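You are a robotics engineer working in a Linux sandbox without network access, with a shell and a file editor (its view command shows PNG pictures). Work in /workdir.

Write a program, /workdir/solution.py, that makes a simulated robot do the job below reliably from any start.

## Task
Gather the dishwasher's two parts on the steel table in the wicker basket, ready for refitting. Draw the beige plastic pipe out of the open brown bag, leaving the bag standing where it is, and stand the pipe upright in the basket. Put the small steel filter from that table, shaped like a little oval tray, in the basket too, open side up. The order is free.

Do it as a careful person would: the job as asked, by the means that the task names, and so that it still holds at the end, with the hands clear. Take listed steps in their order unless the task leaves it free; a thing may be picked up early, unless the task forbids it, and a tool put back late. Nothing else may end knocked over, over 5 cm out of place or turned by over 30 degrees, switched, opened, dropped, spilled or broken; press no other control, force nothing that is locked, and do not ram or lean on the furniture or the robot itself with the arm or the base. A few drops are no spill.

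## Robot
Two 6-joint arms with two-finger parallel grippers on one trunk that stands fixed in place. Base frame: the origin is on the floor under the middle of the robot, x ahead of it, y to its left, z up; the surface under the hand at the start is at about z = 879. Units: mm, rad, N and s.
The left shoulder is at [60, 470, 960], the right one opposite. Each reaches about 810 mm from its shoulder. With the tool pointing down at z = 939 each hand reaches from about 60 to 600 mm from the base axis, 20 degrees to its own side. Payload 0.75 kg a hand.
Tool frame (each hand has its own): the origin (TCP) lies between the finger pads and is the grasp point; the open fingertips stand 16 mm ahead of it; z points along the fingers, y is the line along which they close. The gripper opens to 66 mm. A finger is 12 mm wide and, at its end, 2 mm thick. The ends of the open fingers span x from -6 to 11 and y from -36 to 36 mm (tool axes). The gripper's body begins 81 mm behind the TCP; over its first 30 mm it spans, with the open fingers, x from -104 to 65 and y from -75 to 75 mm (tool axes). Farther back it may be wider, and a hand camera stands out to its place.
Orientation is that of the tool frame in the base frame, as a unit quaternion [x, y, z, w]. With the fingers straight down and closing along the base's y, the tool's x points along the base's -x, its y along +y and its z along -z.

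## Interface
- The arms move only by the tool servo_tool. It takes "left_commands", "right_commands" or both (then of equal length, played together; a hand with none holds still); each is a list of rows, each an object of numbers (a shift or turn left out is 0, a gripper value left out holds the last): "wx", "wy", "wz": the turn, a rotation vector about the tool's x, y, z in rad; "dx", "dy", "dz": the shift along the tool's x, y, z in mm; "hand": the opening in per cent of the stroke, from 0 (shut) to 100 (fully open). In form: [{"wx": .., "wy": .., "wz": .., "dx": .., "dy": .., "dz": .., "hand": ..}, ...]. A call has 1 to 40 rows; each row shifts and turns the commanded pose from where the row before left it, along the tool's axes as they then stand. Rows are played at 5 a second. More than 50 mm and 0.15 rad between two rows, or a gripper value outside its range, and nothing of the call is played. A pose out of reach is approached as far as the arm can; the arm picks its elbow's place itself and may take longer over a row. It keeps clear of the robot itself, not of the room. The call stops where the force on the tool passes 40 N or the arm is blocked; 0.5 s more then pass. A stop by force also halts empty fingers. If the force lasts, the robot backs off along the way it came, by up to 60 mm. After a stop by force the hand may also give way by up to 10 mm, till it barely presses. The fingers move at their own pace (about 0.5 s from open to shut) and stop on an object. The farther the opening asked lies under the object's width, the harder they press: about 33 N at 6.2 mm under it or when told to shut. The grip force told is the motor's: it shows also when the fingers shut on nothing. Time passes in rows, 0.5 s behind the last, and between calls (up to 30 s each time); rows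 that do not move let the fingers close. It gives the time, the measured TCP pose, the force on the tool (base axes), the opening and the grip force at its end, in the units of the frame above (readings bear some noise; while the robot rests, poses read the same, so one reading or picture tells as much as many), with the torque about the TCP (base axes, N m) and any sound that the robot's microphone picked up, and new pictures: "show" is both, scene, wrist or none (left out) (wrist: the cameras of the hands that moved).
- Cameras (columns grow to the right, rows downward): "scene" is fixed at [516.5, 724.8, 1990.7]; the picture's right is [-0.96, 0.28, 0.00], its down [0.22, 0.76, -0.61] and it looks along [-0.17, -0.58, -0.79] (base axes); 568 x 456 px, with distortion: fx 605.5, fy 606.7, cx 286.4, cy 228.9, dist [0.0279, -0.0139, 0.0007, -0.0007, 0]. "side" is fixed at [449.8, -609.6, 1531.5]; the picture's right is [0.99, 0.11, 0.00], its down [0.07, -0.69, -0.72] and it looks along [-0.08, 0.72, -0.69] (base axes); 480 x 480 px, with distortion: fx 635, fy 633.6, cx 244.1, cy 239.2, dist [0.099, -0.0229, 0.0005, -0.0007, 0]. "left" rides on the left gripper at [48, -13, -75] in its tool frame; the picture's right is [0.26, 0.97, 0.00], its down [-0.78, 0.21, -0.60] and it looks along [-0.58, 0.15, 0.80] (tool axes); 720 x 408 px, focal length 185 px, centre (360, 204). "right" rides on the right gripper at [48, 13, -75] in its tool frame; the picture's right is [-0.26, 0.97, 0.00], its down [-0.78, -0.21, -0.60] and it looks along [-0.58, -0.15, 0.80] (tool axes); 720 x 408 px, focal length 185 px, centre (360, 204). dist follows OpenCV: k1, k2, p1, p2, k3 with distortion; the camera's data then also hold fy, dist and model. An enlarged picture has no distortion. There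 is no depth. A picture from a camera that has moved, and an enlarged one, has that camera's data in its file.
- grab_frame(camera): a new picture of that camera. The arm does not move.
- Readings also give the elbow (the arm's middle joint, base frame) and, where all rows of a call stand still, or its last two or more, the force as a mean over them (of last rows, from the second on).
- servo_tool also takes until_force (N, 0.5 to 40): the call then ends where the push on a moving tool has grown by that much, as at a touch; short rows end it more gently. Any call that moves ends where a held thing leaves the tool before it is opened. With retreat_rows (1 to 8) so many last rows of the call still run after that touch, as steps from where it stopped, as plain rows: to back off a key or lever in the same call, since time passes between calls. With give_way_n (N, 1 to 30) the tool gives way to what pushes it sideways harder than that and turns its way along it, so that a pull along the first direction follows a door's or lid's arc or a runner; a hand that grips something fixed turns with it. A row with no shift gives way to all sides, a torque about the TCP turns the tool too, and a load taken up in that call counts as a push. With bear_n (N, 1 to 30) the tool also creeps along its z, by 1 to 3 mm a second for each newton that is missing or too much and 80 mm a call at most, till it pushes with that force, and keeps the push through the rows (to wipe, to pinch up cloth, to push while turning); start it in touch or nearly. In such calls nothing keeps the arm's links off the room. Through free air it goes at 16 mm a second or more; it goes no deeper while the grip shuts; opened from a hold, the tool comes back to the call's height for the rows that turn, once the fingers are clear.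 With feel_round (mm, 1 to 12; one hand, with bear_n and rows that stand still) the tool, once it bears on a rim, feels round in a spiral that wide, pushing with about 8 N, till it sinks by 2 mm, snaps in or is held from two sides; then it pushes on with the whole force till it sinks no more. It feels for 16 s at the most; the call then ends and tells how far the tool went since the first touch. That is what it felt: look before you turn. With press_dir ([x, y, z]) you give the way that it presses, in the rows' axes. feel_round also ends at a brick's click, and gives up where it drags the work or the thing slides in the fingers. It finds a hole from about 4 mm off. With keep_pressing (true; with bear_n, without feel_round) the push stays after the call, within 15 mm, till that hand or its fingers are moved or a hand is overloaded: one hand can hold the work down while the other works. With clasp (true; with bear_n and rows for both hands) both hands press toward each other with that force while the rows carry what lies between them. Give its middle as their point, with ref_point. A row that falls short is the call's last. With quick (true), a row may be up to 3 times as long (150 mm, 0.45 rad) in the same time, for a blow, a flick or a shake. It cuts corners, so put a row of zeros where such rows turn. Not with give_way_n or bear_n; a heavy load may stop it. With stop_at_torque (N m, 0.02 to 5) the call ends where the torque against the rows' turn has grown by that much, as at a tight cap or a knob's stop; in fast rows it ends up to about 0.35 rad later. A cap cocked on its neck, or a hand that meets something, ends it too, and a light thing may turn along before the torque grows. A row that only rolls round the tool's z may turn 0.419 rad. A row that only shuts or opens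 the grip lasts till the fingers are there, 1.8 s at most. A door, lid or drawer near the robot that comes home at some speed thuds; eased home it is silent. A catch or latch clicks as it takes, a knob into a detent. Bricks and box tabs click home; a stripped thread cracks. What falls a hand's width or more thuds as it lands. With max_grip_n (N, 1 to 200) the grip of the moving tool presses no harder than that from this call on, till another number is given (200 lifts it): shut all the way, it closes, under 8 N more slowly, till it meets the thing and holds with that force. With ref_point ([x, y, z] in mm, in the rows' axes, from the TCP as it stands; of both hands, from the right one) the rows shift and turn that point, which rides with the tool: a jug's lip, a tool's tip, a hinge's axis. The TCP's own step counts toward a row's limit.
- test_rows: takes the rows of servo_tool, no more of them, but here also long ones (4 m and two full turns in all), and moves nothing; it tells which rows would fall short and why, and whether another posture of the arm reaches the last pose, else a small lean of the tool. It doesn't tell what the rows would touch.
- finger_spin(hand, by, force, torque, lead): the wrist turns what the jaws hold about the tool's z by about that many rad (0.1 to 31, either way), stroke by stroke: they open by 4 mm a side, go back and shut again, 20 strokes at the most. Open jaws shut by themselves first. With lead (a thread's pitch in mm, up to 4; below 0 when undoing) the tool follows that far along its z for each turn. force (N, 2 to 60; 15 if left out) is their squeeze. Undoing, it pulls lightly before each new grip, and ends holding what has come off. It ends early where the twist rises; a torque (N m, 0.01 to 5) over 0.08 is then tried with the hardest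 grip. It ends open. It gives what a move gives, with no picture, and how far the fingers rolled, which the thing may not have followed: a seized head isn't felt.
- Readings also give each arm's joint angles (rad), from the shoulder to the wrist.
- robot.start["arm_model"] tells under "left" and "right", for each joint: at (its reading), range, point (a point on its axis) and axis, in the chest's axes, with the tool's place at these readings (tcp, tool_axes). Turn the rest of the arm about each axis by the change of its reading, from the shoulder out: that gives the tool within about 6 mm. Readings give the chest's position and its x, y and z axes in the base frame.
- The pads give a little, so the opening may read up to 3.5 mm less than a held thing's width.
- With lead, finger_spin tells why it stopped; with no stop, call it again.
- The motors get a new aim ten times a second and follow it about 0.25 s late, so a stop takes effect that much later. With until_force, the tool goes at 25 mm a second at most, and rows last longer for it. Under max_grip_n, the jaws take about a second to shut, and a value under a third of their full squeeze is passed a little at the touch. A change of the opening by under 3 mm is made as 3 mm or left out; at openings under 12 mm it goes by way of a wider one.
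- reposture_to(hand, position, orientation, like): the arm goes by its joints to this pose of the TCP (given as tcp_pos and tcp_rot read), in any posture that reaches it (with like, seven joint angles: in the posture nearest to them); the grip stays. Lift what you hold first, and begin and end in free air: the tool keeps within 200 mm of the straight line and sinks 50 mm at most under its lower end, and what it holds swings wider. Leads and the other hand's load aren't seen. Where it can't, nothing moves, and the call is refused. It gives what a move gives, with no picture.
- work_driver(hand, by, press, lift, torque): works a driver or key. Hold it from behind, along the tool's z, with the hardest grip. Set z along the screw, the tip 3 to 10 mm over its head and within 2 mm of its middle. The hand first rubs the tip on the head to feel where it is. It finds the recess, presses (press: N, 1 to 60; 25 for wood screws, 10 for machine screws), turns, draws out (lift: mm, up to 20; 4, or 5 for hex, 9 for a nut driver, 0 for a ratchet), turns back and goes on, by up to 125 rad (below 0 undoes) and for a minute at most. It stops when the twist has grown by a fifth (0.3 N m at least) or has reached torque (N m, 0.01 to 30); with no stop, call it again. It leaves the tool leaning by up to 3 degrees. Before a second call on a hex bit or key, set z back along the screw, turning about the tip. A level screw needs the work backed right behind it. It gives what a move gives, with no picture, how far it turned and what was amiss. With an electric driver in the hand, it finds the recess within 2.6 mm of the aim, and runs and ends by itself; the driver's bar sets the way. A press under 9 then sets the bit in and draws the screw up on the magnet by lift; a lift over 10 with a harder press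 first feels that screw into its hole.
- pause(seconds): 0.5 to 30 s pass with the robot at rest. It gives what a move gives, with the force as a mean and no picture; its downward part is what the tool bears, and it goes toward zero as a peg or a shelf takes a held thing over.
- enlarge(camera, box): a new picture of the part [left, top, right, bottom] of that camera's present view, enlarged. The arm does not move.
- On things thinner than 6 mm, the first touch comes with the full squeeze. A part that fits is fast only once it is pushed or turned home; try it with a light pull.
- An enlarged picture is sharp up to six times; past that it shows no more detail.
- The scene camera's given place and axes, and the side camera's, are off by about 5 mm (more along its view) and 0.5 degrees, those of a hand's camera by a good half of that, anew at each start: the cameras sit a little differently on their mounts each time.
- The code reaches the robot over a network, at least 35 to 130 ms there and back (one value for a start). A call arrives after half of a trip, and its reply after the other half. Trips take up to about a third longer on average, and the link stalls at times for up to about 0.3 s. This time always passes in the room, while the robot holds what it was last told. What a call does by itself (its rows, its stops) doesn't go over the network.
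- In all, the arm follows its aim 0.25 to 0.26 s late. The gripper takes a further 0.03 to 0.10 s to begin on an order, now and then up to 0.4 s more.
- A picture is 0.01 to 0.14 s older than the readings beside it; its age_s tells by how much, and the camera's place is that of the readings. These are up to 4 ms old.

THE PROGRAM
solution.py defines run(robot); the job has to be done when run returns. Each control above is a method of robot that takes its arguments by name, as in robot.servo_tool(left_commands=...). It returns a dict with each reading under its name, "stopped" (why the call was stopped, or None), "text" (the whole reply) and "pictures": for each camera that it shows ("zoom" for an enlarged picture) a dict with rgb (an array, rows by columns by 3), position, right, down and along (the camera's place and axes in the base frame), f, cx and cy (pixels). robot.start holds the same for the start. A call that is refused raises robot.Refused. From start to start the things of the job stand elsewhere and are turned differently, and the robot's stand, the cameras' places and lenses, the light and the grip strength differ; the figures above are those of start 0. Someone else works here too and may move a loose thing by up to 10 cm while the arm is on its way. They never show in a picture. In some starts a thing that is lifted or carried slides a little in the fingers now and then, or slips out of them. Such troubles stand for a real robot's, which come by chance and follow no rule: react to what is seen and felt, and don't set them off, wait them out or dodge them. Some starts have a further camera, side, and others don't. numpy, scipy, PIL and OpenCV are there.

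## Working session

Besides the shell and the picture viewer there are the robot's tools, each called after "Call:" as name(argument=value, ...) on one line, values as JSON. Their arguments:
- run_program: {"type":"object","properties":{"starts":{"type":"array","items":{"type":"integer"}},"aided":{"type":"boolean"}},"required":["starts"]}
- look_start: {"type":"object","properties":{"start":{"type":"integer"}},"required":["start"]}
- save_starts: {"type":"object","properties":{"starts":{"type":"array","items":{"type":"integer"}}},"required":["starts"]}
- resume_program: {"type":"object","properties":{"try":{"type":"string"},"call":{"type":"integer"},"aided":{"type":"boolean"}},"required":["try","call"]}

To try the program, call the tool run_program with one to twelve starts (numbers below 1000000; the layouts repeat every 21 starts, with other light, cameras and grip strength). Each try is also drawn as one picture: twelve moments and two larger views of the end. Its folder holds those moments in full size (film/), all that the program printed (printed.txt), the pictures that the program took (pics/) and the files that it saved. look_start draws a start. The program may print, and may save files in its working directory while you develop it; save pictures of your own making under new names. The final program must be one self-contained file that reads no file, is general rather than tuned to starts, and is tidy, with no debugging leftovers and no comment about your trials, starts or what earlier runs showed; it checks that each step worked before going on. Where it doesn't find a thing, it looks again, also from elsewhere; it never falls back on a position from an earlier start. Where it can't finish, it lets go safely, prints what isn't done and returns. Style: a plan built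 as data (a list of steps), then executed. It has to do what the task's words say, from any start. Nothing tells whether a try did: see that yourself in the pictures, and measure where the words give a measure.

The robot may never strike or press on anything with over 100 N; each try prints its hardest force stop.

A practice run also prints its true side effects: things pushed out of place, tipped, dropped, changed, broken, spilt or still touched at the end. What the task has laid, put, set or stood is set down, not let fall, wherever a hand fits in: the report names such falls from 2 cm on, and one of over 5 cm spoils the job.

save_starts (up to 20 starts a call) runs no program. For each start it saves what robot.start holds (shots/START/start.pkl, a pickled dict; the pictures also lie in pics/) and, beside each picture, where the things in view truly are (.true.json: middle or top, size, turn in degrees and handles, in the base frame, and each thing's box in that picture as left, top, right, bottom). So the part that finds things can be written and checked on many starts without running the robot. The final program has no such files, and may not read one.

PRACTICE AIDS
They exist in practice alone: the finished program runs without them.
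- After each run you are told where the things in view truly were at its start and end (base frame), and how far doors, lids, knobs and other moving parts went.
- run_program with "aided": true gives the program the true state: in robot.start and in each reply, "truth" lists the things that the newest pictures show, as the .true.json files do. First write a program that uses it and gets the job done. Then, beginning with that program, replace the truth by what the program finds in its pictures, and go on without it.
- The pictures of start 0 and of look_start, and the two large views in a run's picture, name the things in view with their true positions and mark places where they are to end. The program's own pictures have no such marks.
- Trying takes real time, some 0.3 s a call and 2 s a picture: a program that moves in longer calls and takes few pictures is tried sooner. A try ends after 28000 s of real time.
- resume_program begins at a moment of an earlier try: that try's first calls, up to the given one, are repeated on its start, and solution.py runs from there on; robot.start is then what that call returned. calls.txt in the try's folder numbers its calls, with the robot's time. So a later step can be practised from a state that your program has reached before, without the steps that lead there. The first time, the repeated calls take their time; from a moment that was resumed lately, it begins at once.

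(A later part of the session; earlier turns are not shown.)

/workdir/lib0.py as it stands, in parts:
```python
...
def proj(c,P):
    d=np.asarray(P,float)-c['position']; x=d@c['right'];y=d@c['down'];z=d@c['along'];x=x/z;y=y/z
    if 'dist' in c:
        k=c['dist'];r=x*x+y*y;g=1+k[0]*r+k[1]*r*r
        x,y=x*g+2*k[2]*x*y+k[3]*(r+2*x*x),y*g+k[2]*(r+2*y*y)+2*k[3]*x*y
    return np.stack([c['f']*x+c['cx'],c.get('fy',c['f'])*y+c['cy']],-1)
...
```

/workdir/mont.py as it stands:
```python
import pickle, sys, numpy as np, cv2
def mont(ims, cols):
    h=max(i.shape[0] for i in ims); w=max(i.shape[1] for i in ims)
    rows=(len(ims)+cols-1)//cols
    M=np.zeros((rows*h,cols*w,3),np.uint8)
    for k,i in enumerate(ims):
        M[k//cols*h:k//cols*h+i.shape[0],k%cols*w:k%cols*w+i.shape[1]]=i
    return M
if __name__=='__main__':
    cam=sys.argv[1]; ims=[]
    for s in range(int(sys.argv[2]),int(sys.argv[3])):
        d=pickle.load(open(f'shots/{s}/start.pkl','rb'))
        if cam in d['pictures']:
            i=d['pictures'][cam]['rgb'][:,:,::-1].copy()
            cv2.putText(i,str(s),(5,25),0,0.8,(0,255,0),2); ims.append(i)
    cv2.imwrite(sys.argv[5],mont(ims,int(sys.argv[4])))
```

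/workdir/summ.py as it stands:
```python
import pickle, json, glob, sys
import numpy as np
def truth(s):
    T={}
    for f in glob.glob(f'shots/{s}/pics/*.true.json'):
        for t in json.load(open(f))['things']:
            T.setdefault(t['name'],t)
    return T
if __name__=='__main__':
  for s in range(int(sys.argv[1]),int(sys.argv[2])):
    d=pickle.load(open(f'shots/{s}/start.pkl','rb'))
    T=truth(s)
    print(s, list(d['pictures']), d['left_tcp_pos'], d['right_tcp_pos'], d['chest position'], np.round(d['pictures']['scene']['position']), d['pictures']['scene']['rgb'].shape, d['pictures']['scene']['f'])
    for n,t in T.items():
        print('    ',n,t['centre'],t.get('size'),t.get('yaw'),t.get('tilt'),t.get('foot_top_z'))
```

View /workdir/view/a.png

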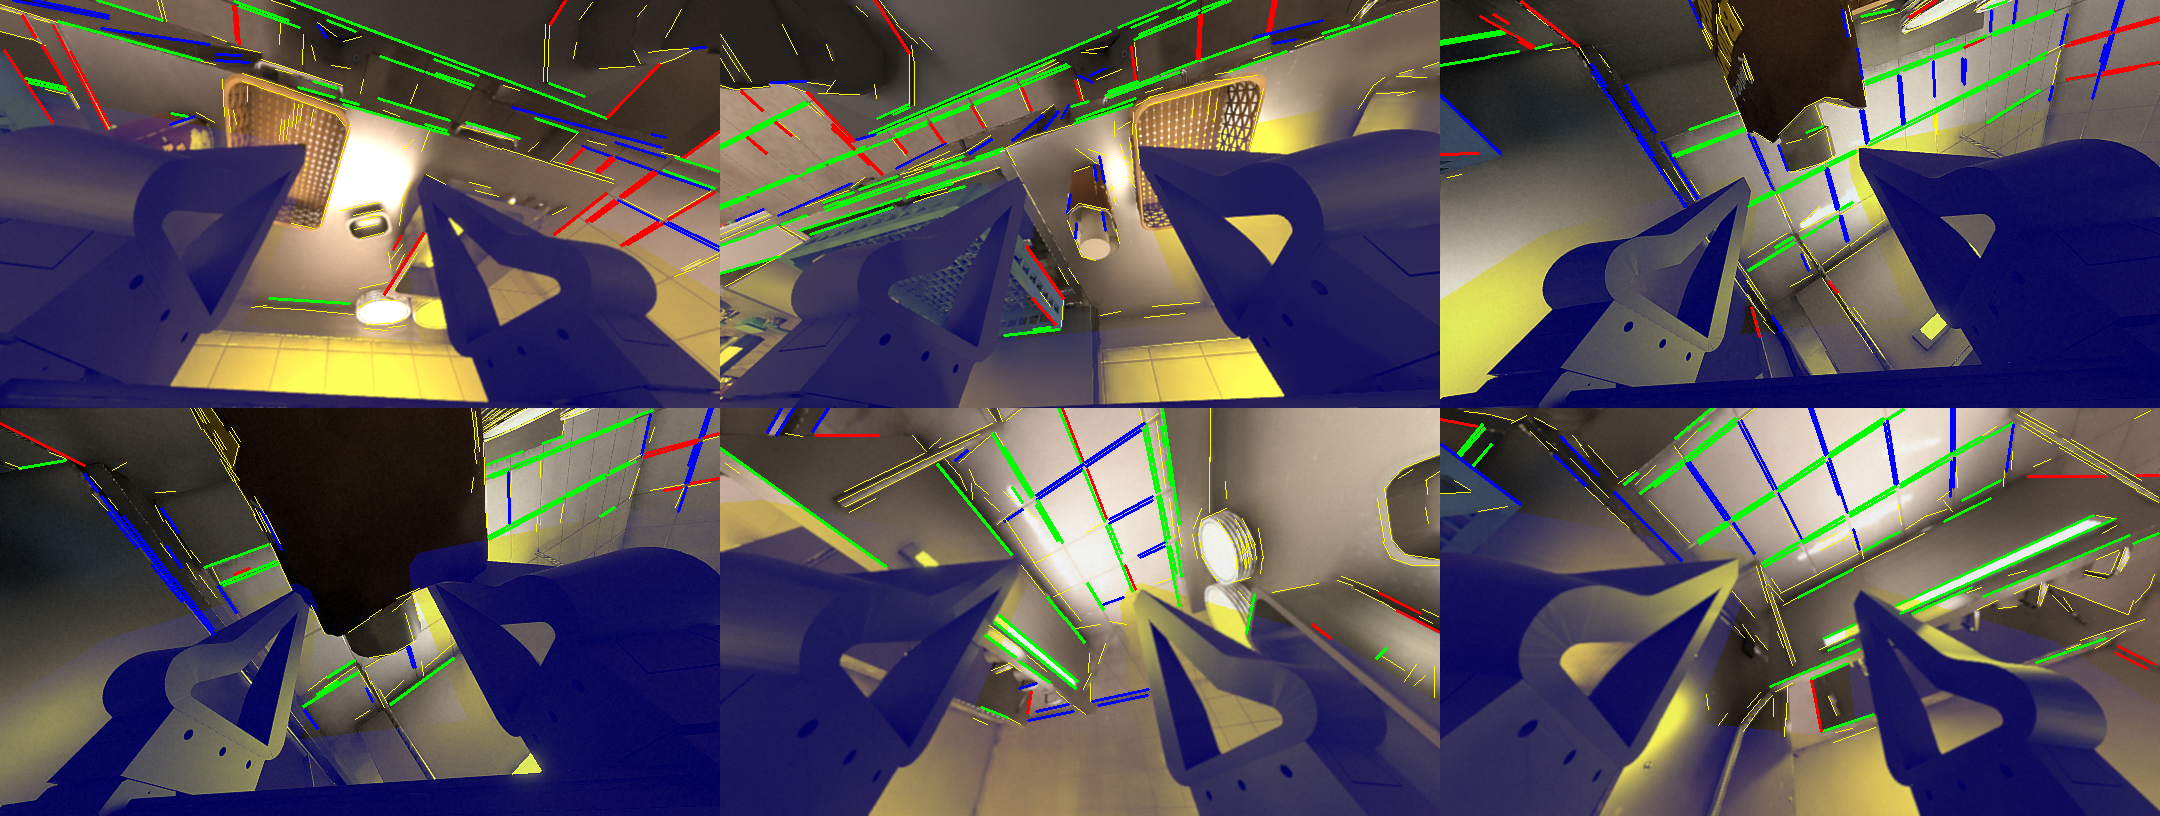

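```bash
cd /workdir; cat > t.py <<'E'
from vis0 import *
from summ import truth
from mont import mont
import collections
S=collections.defaultdict(list); tiles=[]
for s in range(40):
    d=pickle.load(open(f'shots/{s}/start.pkl','rb'));T=truth(s)
    for cam in ('scene','side'):
        c=d['pictures'][cam]; im=c['rgb'].astype(float)+4
        def col(P):
            uv=proj(c,np.atleast_2d(P)).astype(int); uv=np.clip(uv,0,np.array(im.shape[1::-1])-1); v=np.median(np.log(im[uv[:,1],uv[:,0]]),0); return [v[1],v[0]-v[1],v[1]-v[2]]
        P=np.array(T['dishwasher overflow pipe']['centre']);B=np.array(T['bread basket']['centre'])
        g=np.stack(np.meshgrid(np.arange(-1,1.1,.25),np.arange(-1,1.1,.25),[0]),-1).reshape(-1,3)
        S['pipe'].append(col(P+[0,0,86]+g*8))
        S['basket'].append(col(B+g*35))
        sg=np.sign(c['position'][1]-P[1])
        S['bag'].append(col(P+[0,30*sg,25]+g[:,[0,2,1]]*[35,0,12]))
        S['table'].append(col(B+[190,0,-32]+g*40))
        S['table2'].append(col(B+[0,130,-32]+g*20))
        uv=proj(c,P+[0,0,40]).astype(int); pad=cv2.copyMakeBorder(c['rgb'],50,50,50,50,0)
        tiles.append(cv2.resize(pad[uv[1]+5:uv[1]+95,uv[0]+10:uv[0]+90,::-1],None,fx=1.5,fy=1.5))
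for k,v in S.items():
    print(k); print(np.percentile(np.array(v),[0,5,25,50,75,95,100],axis=0).T)
cv2.imwrite('view/a.png',mont(tiles,16))
E
python3 t.py; python3 - <<'E'
import pickle
L=pickle.load(open('/workdir/runs/003_start8/log.pkl','rb'))
for n,a,r in L[18:24]:
    print(n,r.get('time'),[t['centre'] for t in r.get('truth',[]) if 'filter' in t['name']])
E
```

```text
pipe
[[4.37 4.79 4.95 5.04 5.12 5.23 5.45]
 [0.07 0.1  0.12 0.13 0.14 0.17 0.19]
 [0.14 0.2  0.23 0.24 0.26 0.29 0.31]]
basket
[[3.81 4.27 4.59 4.71 4.81 4.98 5.06]
 [0.12 0.14 0.3  0.32 0.34 0.37 0.39]
 [0.09 0.17 0.52 0.55 0.58 0.61 0.65]]
bag
[[3.04 3.81 3.95 4.06 4.23 4.62 4.74]
 [0.13 0.18 0.3  0.4  0.44 0.47 0.49]
 [0.12 0.15 0.53 0.58 0.68 0.98 1.35]]
table
[[ 3.93  4.17  4.4   4.52  4.63  5.01  5.55]
 [-0.02  0.08  0.11  0.14  0.15  0.19  0.24]
 [ 0.03  0.12  0.16  0.19  0.21  0.26  0.45]]
table2
[[ 3.69  4.22  4.66  4.92  5.16  5.48  5.55]
 [-0.02  0.03  0.08  0.12  0.15  0.21  0.39]
 [-0.02  0.1   0.14  0.18  0.21  0.28  0.6 ]]
zoom None [[580.0, 226.0, 895.0]]
servo 15.4 [[608.0, 213.0, 895.0]]
servo 18.0 [[608.0, 213.0, 895.0]]
grab None [[608.0, 213.0, 895.0]]
servo 21.9 [[608.0, 213.0, 895.0]]
servo 23.1 [[608.0, 213.0, 895.0]]
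```

View /workdir/view/a.png

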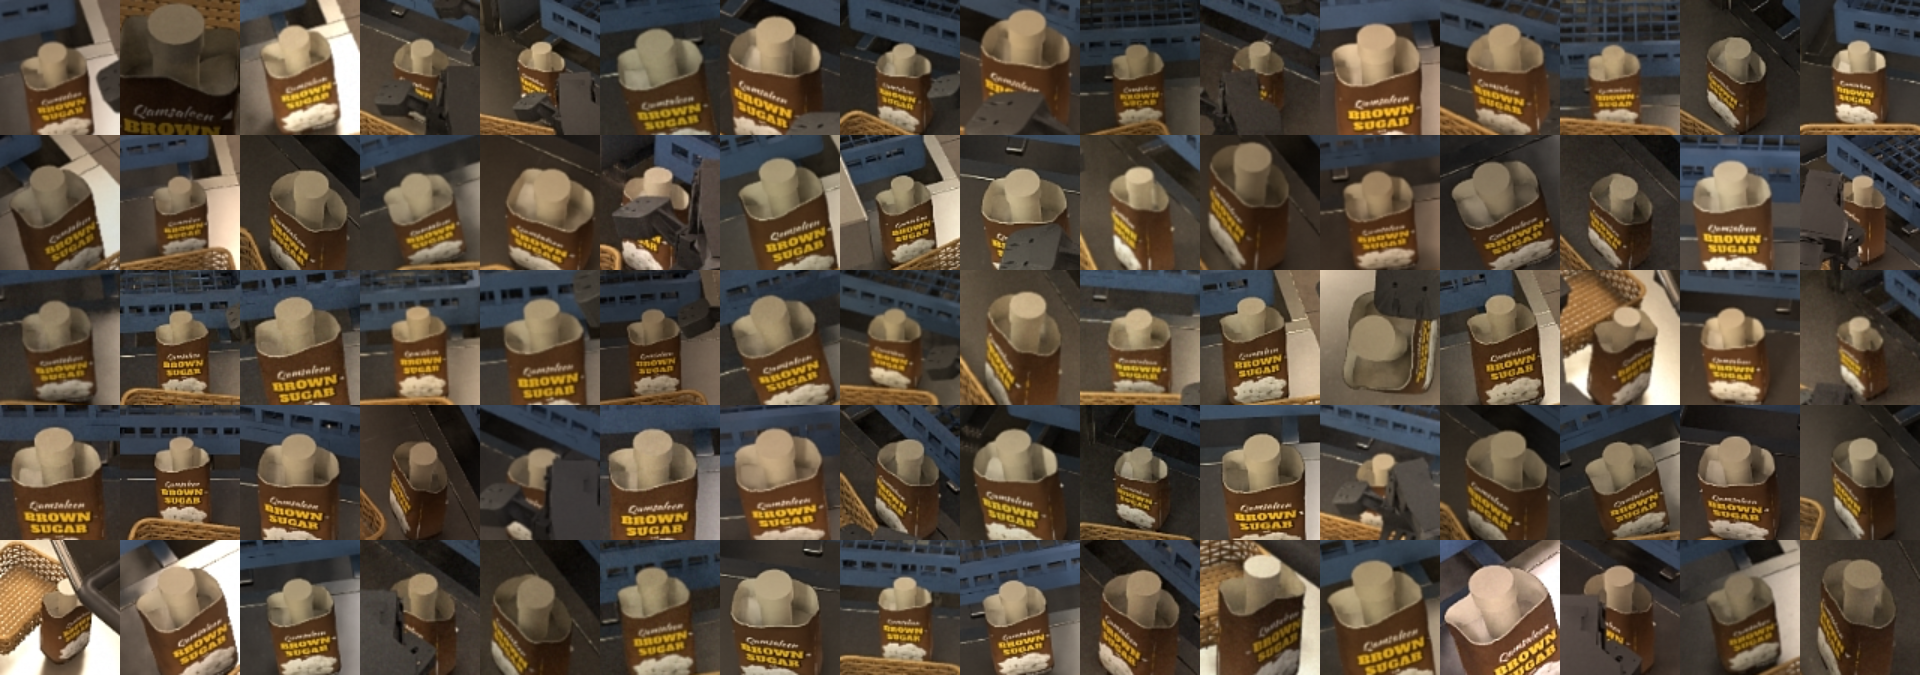

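```bash
cd /workdir && ls && cat lib0.py
```

```text
chk.py
e1.py
e2.py
e3.py
e4.py
lib0.py
mont.py
pics
runs
shots
show.py
solution.py
start0
summ.py
t.py
view
vis0.py
import numpy as np, cv2, pickle
from scipy.spatial.transform import Rotation as Ro
np.set_printoptions(precision=2,suppress=True,linewidth=200)
SIGN={'left':-1.0,'right':1.0}
C=np.array([[0,0,1.],[0,1,0],[-1,0,0]])
def rx(a): c,s=np.cos(a),np.sin(a); return np.array([[1,0,0],[0,c,-s],[0,s,c]])
def ry(a): c,s=np.cos(a),np.sin(a); return np.array([[c,0,s],[0,1,0],[-s,0,c]])
def rz(a): c,s=np.cos(a),np.sin(a); return np.array([[c,-s,0],[s,c,0],[0,0,1]])
def sh(h): return np.array([60.,-470*SIGN[h],960.])
def fk(h,q):
    s=SIGN[h]; A=rz(s*q[0]); e=sh(h)+A@ry(q[1])@[60,0,300.]
    F=A@ry(q[1]+q[3]-np.pi/2); w=e+F@[300.,0,0]
    R=F@rx(s*q[4])@ry(q[5])@rx(s*q[6])@C
    return w+R[:,2]*200,R,e,w
def aim(yaw,pitch,roll=0): return rz(yaw)@ry(pitch)@rx(roll)@C
def proj(c,P):
    d=np.asarray(P,float)-c['position']; x=d@c['right'];y=d@c['down'];z=d@c['along'];x=x/z;y=y/z
    if 'dist' in c:
        k=c['dist'];r=x*x+y*y;g=1+k[0]*r+k[1]*r*r
        x,y=x*g+2*k[2]*x*y+k[3]*(r+2*x*x),y*g+k[2]*(r+2*y*y)+2*k[3]*x*y
    return np.stack([c['f']*x+c['cx'],c.get('fy',c['f'])*y+c['cy']],-1)
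class Bot:
    def __init__(s,robot):
        s.r=robot; s.last=robot.start; s.log=[('start',None,robot.start)]
        s.cmd={h:s.pose(h) for h in SIGN}
    def pose(s,h): return np.array(s.last[h+'_tcp_pos']),Ro.from_quat(s.last[h+'_tcp_rot']).as_matrix()
    def rec(s,name,args,r):
        s.log.append((name,args,r))
        if 'left_tcp_pos' in r: s.last=r
        return r
    def rows(s,start,ways,step=30,turn=0.12,hand=None):
        p,R=start; out=[]
        for P,Q in ways:
            P=np.array(P,float); w=Ro.from_matrix(R.T@Q).as_rotvec()
            n=max(1,int(np.ceil(max(np.linalg.norm(P-p)/step,np.linalg.norm(w)/turn))))
            d=(P-p)/n
            for i in range(n):
                l=R.T@d; row=dict(zip(('dx','dy','dz','wx','wy','wz'),map(float,[*l,*(w/n)])))
                if hand is not None: row['hand']=hand
                out.append(row); R=R@Ro.from_rotvec(w/n).as_matrix(); p=p+d
        return out
    def go(s,h,ways,step=30,turn=0.12,hand=None,frm='cmd',still=0,tag='',**kw):
        rows=s.rows(s.cmd[h] if frm=='cmd' else s.pose(h),ways,step,turn,hand)+[{'dx':0.}]*still
        for i in range(0,len(rows),40):
            r=s.rec('servo',(h,ways,tag),s.r.servo_tool(**{h+'_commands':rows[i:i+40]},**kw))
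            if r['stopped']: break
        s.cmd[h]=(np.array(ways[-1][0],float),ways[-1][1])
        s.say(h,tag); return r
    def say(s,h,tag=''):
        p,R=s.pose(h); r=s.last
        print(tag,h,'t',r['time'],'p',p,'err',p-s.cmd[h][0],'rot',np.degrees(Ro.from_matrix(R@s.cmd[h][1].T).as_rotvec()),'F',r[h+'_wrist_force'],'w',r[h+'_width'],r[h+'_grasp_force'],'q',np.array(r[h+'_joint angles']),r['stopped'])
    def grab(s,c): return s.rec('grab',c,s.r.grab_frame(camera=c))
    def zoom(s,c,box): return s.rec('zoom',c,s.r.enlarge(camera=c,box=[int(b) for b in box]))
    def zoom_at(s,c,P,rad):
        cam=s.r.start['pictures'][c]; u=proj(cam,P); k=rad*cam['f']/np.linalg.norm(np.array(P)-cam['position'])
        H,W=cam['rgb'].shape[:2]
        return s.zoom(c,[max(0,u[0]-k),max(0,u[1]-k),min(W,u[0]+k),min(H,u[1]+k)])
    def save(s): pickle.dump(s.log,open('log.pkl','wb'))
def things(r):
    t=r['truth']
    if isinstance(t,dict): t=t.get('things',t)
    return {x['name']:x for x in t}
LO=np.array([-3.05,-1.81,0,0.035,-3.05,-1.83,-3.05]);HI=np.array([3.05,1.22,0,3.1,3.05,2.19,3.05])
def ik(h,p,R,like=None):
    s=SIGN[h]; w=np.asarray(p)-200*R[:,2]-sh(h); az=np.arctan2(w[1],w[0]); r=np.hypot(w[0],w[1]); d=np.hypot(r,w[2]); L=np.hypot(60,300)
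    if d>L+300-0.5: return None
    el=np.arctan2(w[2],r)+np.arccos((L*L+d*d-300**2)/(2*L*d))
    q1=np.pi/2-el-np.arctan2(60,300)
    fp=-np.arctan2(w[2]-L*np.sin(el),r-L*np.cos(el))
    M=(rz(az)@ry(fp)).T@R@C.T
    best=None
    for sg in (1,-1):
        q5=sg*np.arccos(np.clip(M[0,0],-1,1))
        if abs(np.sin(q5))<1e-4: a=0 if like is None else s*like[4]; b=np.arctan2(M[2,1],M[1,1])-a
        else: a=np.arctan2(sg*M[1,0],-sg*M[2,0]); b=np.arctan2(sg*M[0,1],sg*M[0,2])
        q=np.array([s*az,q1,0,fp-q1+np.pi/2,s*a,q5,s*b])
        c=np.abs(q-(like if like is not None else np.r_[q[:4],0,q[5],0])).sum()
        if best is None or c<best[0]: best=(c,q)
    return best[1]
def jpath(h,qs,n=None):
    out=[]
    for a,b in zip(qs[:-1],qs[1:]):
        a=np.array(a);b=np.array(b)
        k=max(1,int(np.ceil(max(np.abs(b-a).max()/0.08,np.linalg.norm(fk(h,a)[0]-fk(h,b)[0])/25))))
        out+=[fk(h,a+(b-a)*(i+1)/k)[:2] for i in range(k)]
    return out
def radial(h,p,pitch,roll=0):
    v=np.asarray(p)-sh(h); return np.array(p,float),aim(np.arctan2(v[1],v[0]),pitch,roll)

def band(h,q):
    p,R,e,w=fk(h,q); m=0.5*(np.hypot(*(p-sh(h))[:2])+np.hypot(*(w-sh(h))[:2]))
    up=np.array([3,-5,0,5,4,4,5])*1e-3; dn=np.array([-3,-(10+.072*m),0,-18,-4,-8,-5])*1e-3
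    return dn,up
class Arm:
    def __init__(s,b,h):
        s.b=b;s.h=h;s.cmd=s.q();s.des=s.q();s.corr=np.zeros((2,7))
    def q(s): return np.array(s.b.last[s.h+'_joint angles'])
    def pose(s): return fk(s.h,s.q())[:2]
    def mid(s,q): return (sum(band(s.h,q))+s.corr.sum(0))/2
    def sync(s,q):
        c=q+s.mid(q); p,R=fk(s.h,c)[:2]
        s.b.rec('rep',(s.h,q),s.b.r.reposture_to(hand=s.h,position=[float(x) for x in p],orientation=[float(x) for x in Ro.from_matrix(R).as_quat()],like=[float(x) for x in c]))
        s.cmd=c;s.des=q;s.say('sync')
    def say(s,tag):
        r=s.b.last;h=s.h;p,R=s.pose();P,Q=fk(h,s.des)[:2]
        print('%-8s %s t%.1f'%(tag,h[0],r['time']),np.round(p),'err',np.round(p-P,1),'dq',np.round(1000*np.delete(s.q()-s.des,2)).astype(int),'q5 %.2f'%s.q()[5],'F',r[h+'_wrist_force'],'w',r[h+'_width'],r[h+'_grasp_force'],r['stopped'] or '','SHORT' if 'short' in r['text'] else '')
    def play(s,cs,hand=None,**kw):
        rows=[];h=s.h
        for c in cs:
            a=s.cmd;p,R=fk(h,a)[:2];P,Q=fk(h,c)[:2]
            n=max(1,int(np.ceil(max(np.linalg.norm(P-p)/45,Ro.from_matrix(R.T@Q).magnitude()/0.135))))
            for i in range(n):
                P,Q=fk(h,a+(c-a)*(i+1)/n)[:2]
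                row=dict(zip(('dx','dy','dz','wx','wy','wz'),map(float,[*(R.T@(P-p)),*Ro.from_matrix(R.T@Q).as_rotvec()])))
                if hand is not None: row['hand']=hand
                rows.append(row);p,R=P,Q
            s.cmd=c
        for i in range(0,len(rows),40):
            r=s.b.rec('servo',(h,s.cmd,''),s.b.r.servo_tool(**{h+'_commands':rows[i:i+40]},**kw))
            if r['stopped']: break
        return r
    def follow(s,qs,tag='',**kw):
        prev=s.q();cs=[];d=np.zeros(7)
        for q in qs:
            v=q-prev; d=np.where(np.abs(v)>0.0015,np.sign(v),0); prev=np.where(d!=0,q,prev)
            dn,up=np.array(band(s.h,q))+s.corr
            off=np.where(d>0,up,np.where(d<0,dn,(up+dn)/2))
            if not cs: cs.append(s.q()+off)
            cs.append(q+off)
        cs+=[cs[-1]]*2+[qs[-1]+s.mid(qs[-1])]
        r=s.play(cs,**kw); s.des=qs[-1]
        res=s.des-s.q()
        if not r['stopped']:
            for j in range(7):
                if d[j]: s.corr[int(d[j]>0),j]+=0.7*np.clip(res[j],-.015,.015)
        s.say(tag); return r
    def joints(s,qs,step=35,**kw):
        out=[];a=s.q()
        for b in qs:
            k=max(1,int(np.ceil(max(np.abs(b-a).max()/0.11,np.linalg.norm(fk(s.h,a)[0]-fk(s.h,b)[0])/step))))
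            out+=[a+(b-a)*(i+1)/k for i in range(k)];a=b
        return s.follow(out,**kw)
    def line(s,P,Q,step=15,**kw):
        p,R=fk(s.h,s.des)[:2];w=Ro.from_matrix(R.T@Q).as_rotvec();n=max(1,int(np.ceil(max(np.linalg.norm(P-p)/step,np.linalg.norm(w)/.08))))
        qs=[];q=s.des
        for i in range(1,n+1):
            q=ik(s.h,p+(P-p)*i/n,R@Ro.from_rotvec(w*i/n).as_matrix(),q);qs.append(q)
        return s.follow(qs,**kw)
    def settle(s,tol=2,n=3):
        for i in range(n):
            if np.linalg.norm(s.pose()[0]-fk(s.h,s.des)[0])<tol: break
            s.follow([s.des],tag=' settle')
    def grip(s,pc,rows=4,**kw):
        r=s.play([s.cmd]*rows,hand=pc,**kw); s.say('grip'); return r
```

```bash
cd /workdir && cat vis0.py summ.py mont.py show.py && cat e4.py && ls runs shots/0 shots/0/pics
```

```text
from lib0 import *
def axes(c):
    M=np.stack([c['right'],c['down'],c['along']],1); u,_,vt=np.linalg.svd(M); return u@vt
def finger_pts(w):
    out=[]
    for s in (1,-1):
        P=[]
        for z,x,y0,y1 in ((16,6,0,2),(-15,16,2,13),(-42,28,4,25),(-60,28,6,27),(-80,21,6,28)):
            P+=[(a*x,s*(w/2+y),z) for a in (1,-1) for y in (y0,y1)]
        out.append(np.array(P,float))
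    out.append(np.array([(x,y,z) for x in (-22,22) for y in (-78,78) for z in (-100,-70)],float))
    return out
def hand_mask(c,p,R,w,grow=5):
    H,W=c['rgb'].shape[:2]; m=np.zeros((H,W),np.uint8); A=axes(c)
    for P in finger_pts(w):
        P=np.concatenate([P+d for d in grow*np.vstack([np.eye(3),-np.eye(3)])])
        X=(P@R.T+p-c['position'])@A
        X[:,2]=np.maximum(X[:,2],1.0)
        uv=np.clip(X[:,:2]/X[:,2:]*c['f']+[c['cx'],c['cy']],-2e4,2e4)
        cv2.fillConvexPoly(m,cv2.convexHull(uv.astype(np.int32)),1)
    return m
def level(c,mask,dbg=None):
    g=cv2.cvtColor(c['rgb'],cv2.COLOR_RGB2GRAY); g=(255*(g/255.)**0.6).astype(np.uint8)
    seg=cv2.createLineSegmentDetector(cv2.LSD_REFINE_STD,0.8,0.7,1.0).detect(g)[0][:,0]
    ln=np.hypot(*(seg[:,2:]-seg[:,:2]).T); mid=((seg[:,2:]+seg[:,:2])/2).astype(int)
    ok=(ln>14)&(mask[np.clip(mid[:,1],0,g.shape[0]-1),np.clip(mid[:,0],0,g.shape[1]-1)]==0)
    seg,ln=seg[ok],ln[ok]; A=axes(c)
    ray=lambda uv:np.c_[(uv+0.5-[c['cx'],c['cy']])/c['f'],np.ones(len(uv))]@A.T
    n=np.cross(ray(seg[:,:2]),ray(seg[:,2:])); n/=np.linalg.norm(n,axis=1)[:,None]
    w=np.minimum(ln,120)
    g1=np.radians(np.arange(-9,9.1,1)); G=np.stack(np.meshgrid(g1,g1,g1),-1).reshape(-1,3)
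    E=np.abs(np.einsum('gij,nj->gni',Ro.from_rotvec(G).as_matrix(),n)).min(2)
    sc=np.exp(-(E/0.014)**2)@w
    Q=Ro.from_rotvec(G[sc.argmax()]).as_matrix()
    for s in (.015,.012,.008,.008,.006,.006):
        m=n@Q.T; k=np.abs(m).argmin(1); e=m[np.arange(len(m)),k]; J=np.cross(m,np.eye(3)[k])
        ww=w*np.exp(-(e/s)**2/2); H=J.T@(J*ww[:,None])
        Q=Ro.from_rotvec(np.linalg.solve(H+1e-3*np.eye(3),-J.T@(ww*e))).as_matrix()@Q
    if dbg is not None:
        im=c['rgb'][:,:,::-1].copy(); im[mask>0,0]=90
        for s_,kk,ee in zip(seg.astype(int),k,e):
            cv2.line(im,tuple(s_[:2]),tuple(s_[2:]),[(0,0,255),(0,255,0),(255,0,0)][kk] if abs(ee)<.012 else (0,255,255),2 if abs(ee)<.012 else 1)
        dbg.append(im)
    return Q,np.linalg.eigvalsh(H),ww.sum()/w.sum()
def tcp(r,h): return np.array(r[h+'_tcp_pos']),Ro.from_quat(r[h+'_tcp_rot']).as_matrix()
import pickle, json, glob, sys
import numpy as np
def truth(s):
    T={}
    for f in glob.glob(f'shots/{s}/pics/*.true.json'):
        for t in json.load(open(f))['things']:
            T.setdefault(t['name'],t)
    return T
if __name__=='__main__':
  for s in range(int(sys.argv[1]),int(sys.argv[2])):
    d=pickle.load(open(f'shots/{s}/start.pkl','rb'))
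    T=truth(s)
    print(s, list(d['pictures']), d['left_tcp_pos'], d['right_tcp_pos'], d['chest position'], np.round(d['pictures']['scene']['position']), d['pictures']['scene']['rgb'].shape, d['pictures']['scene']['f'])
    for n,t in T.items():
        print('    ',n,t['centre'],t.get('size'),t.get('yaw'),t.get('tilt'),t.get('foot_top_z'))
import pickle, sys, numpy as np, cv2
def mont(ims, cols):
    h=max(i.shape[0] for i in ims); w=max(i.shape[1] for i in ims)
    rows=(len(ims)+cols-1)//cols
    M=np.zeros((rows*h,cols*w,3),np.uint8)
    for k,i in enumerate(ims):
        M[k//cols*h:k//cols*h+i.shape[0],k%cols*w:k%cols*w+i.shape[1]]=i
    return M
if __name__=='__main__':
    cam=sys.argv[1]; ims=[]
    for s in range(int(sys.argv[2]),int(sys.argv[3])):
        d=pickle.load(open(f'shots/{s}/start.pkl','rb'))
        if cam in d['pictures']:
            i=d['pictures'][cam]['rgb'][:,:,::-1].copy()
            cv2.putText(i,str(s),(5,25),0,0.8,(0,255,0),2); ims.append(i)
    cv2.imwrite(sys.argv[5],mont(ims,int(sys.argv[4])))
import sys, cv2, numpy as np
from mont import mont
cols=int(sys.argv[1]); sc=float(sys.argv[2])
ims=[]
for f in sys.argv[3:]:
    i=cv2.imread(f); i=(255*(i/255.)**0.8).astype(np.uint8)
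    i=cv2.resize(i,None,fx=sc,fy=sc,interpolation=cv2.INTER_AREA if sc<1 else cv2.INTER_CUBIC)
    cv2.putText(i,f.split('/')[-1][:-4],(3,14),0,0.5,(0,255,0),1); ims.append(i)
cv2.imwrite('view/a.png',mont(ims,cols))
def run(robot):
    b=Bot(robot)
    def tr():
        T=things(b.grab('side')); 
        for n in ('dishwasher filter',):
            t=T.get(n)
            if t: print('   TRUE',n,t['centre'],t['yaw'],t['tilt'],t['foot_top_z'])
        return T
    try:
        h='left';A=Arm(b,h)
        cam=robot.start['pictures']['scene']
        P=np.array([520,130,1170.]); los=P-cam['position']; los/=np.linalg.norm(los)
        z=-np.cross(los,[0,0,1.]); z-=los*(z@los); z/=np.linalg.norm(z)
        A.sync(A.q())
        for R in (np.stack([los,np.cross(z,los),z],1),np.stack([np.cross(-los,z),-los,z],1)):
            q=ik(h,P,R,A.q()); print(q)
            A.sync(q); b.grab('left')
            b.zoom_at('scene',P-z*50,110); b.zoom_at('scene',P-z*150,220)
        T=tr(); F=np.array(T['dishwasher filter']['centre']); yaw=np.radians(T['dishwasher filter']['yaw'])
        az=np.arctan2(*(F-sh(h))[1::-1]); yaw=az+(yaw-az+np.pi/2)%np.pi-np.pi/2
        R=aim(yaw,1.3); G=F-R[:,1]*32; G[2]=905
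        A.sync(ik(h,G+[0,0,130],R)); b.grab('left')
        A.line(G+[0,0,60],R,tag='over'); A.settle(); b.grab('left'); b.zoom('left',[260,40,500,220]); tr()
        A.grip(50)
        A.line(G,R,step=10,tag='down'); A.settle(); b.grab('left'); tr()
        A.grip(0,max_grip_n=20,show='wrist'); tr()
        A.line(G+[0,0,20],R,step=8,tag='up'); tr()
        A.line(G+[0,0,90],R,step=15,tag='up',show='wrist'); T=tr()
        b.zoom_at('scene',G+[0,0,90],80); b.zoom_at('side',G+[0,0,90],80)
        B=np.array(T['bread basket']['centre']); D=B-R[:,1]*32; D[2]=912
        A.line(D+[0,0,85],R,step=25,tag='over',show='wrist'); A.settle(); tr()
        A.line(D+[0,0,10],R,step=12,tag='down'); A.settle(); tr()
        for k in range(4):
            A.line(D+[0,0,5-5*k],R,tag='down'); tr()
        A.grip(40); tr()
        A.line(D+[0,0,100],R,step=12,tag='up',show='both'); tr()
    finally:
        b.save()
runs:
003_start8
004_start7
005_start1
005_start5
006_start9
007_start9
008_start15

shots/0:
pics
start.pkl

shots/0/pics:
000_left.json
000_left.png
000_left.true.json
000_right.json
000_right.png
000_right.true.json
000_scene.json
000_scene.png
000_scene.true.json
000_side.json
000_side.png
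000_side.true.json
```

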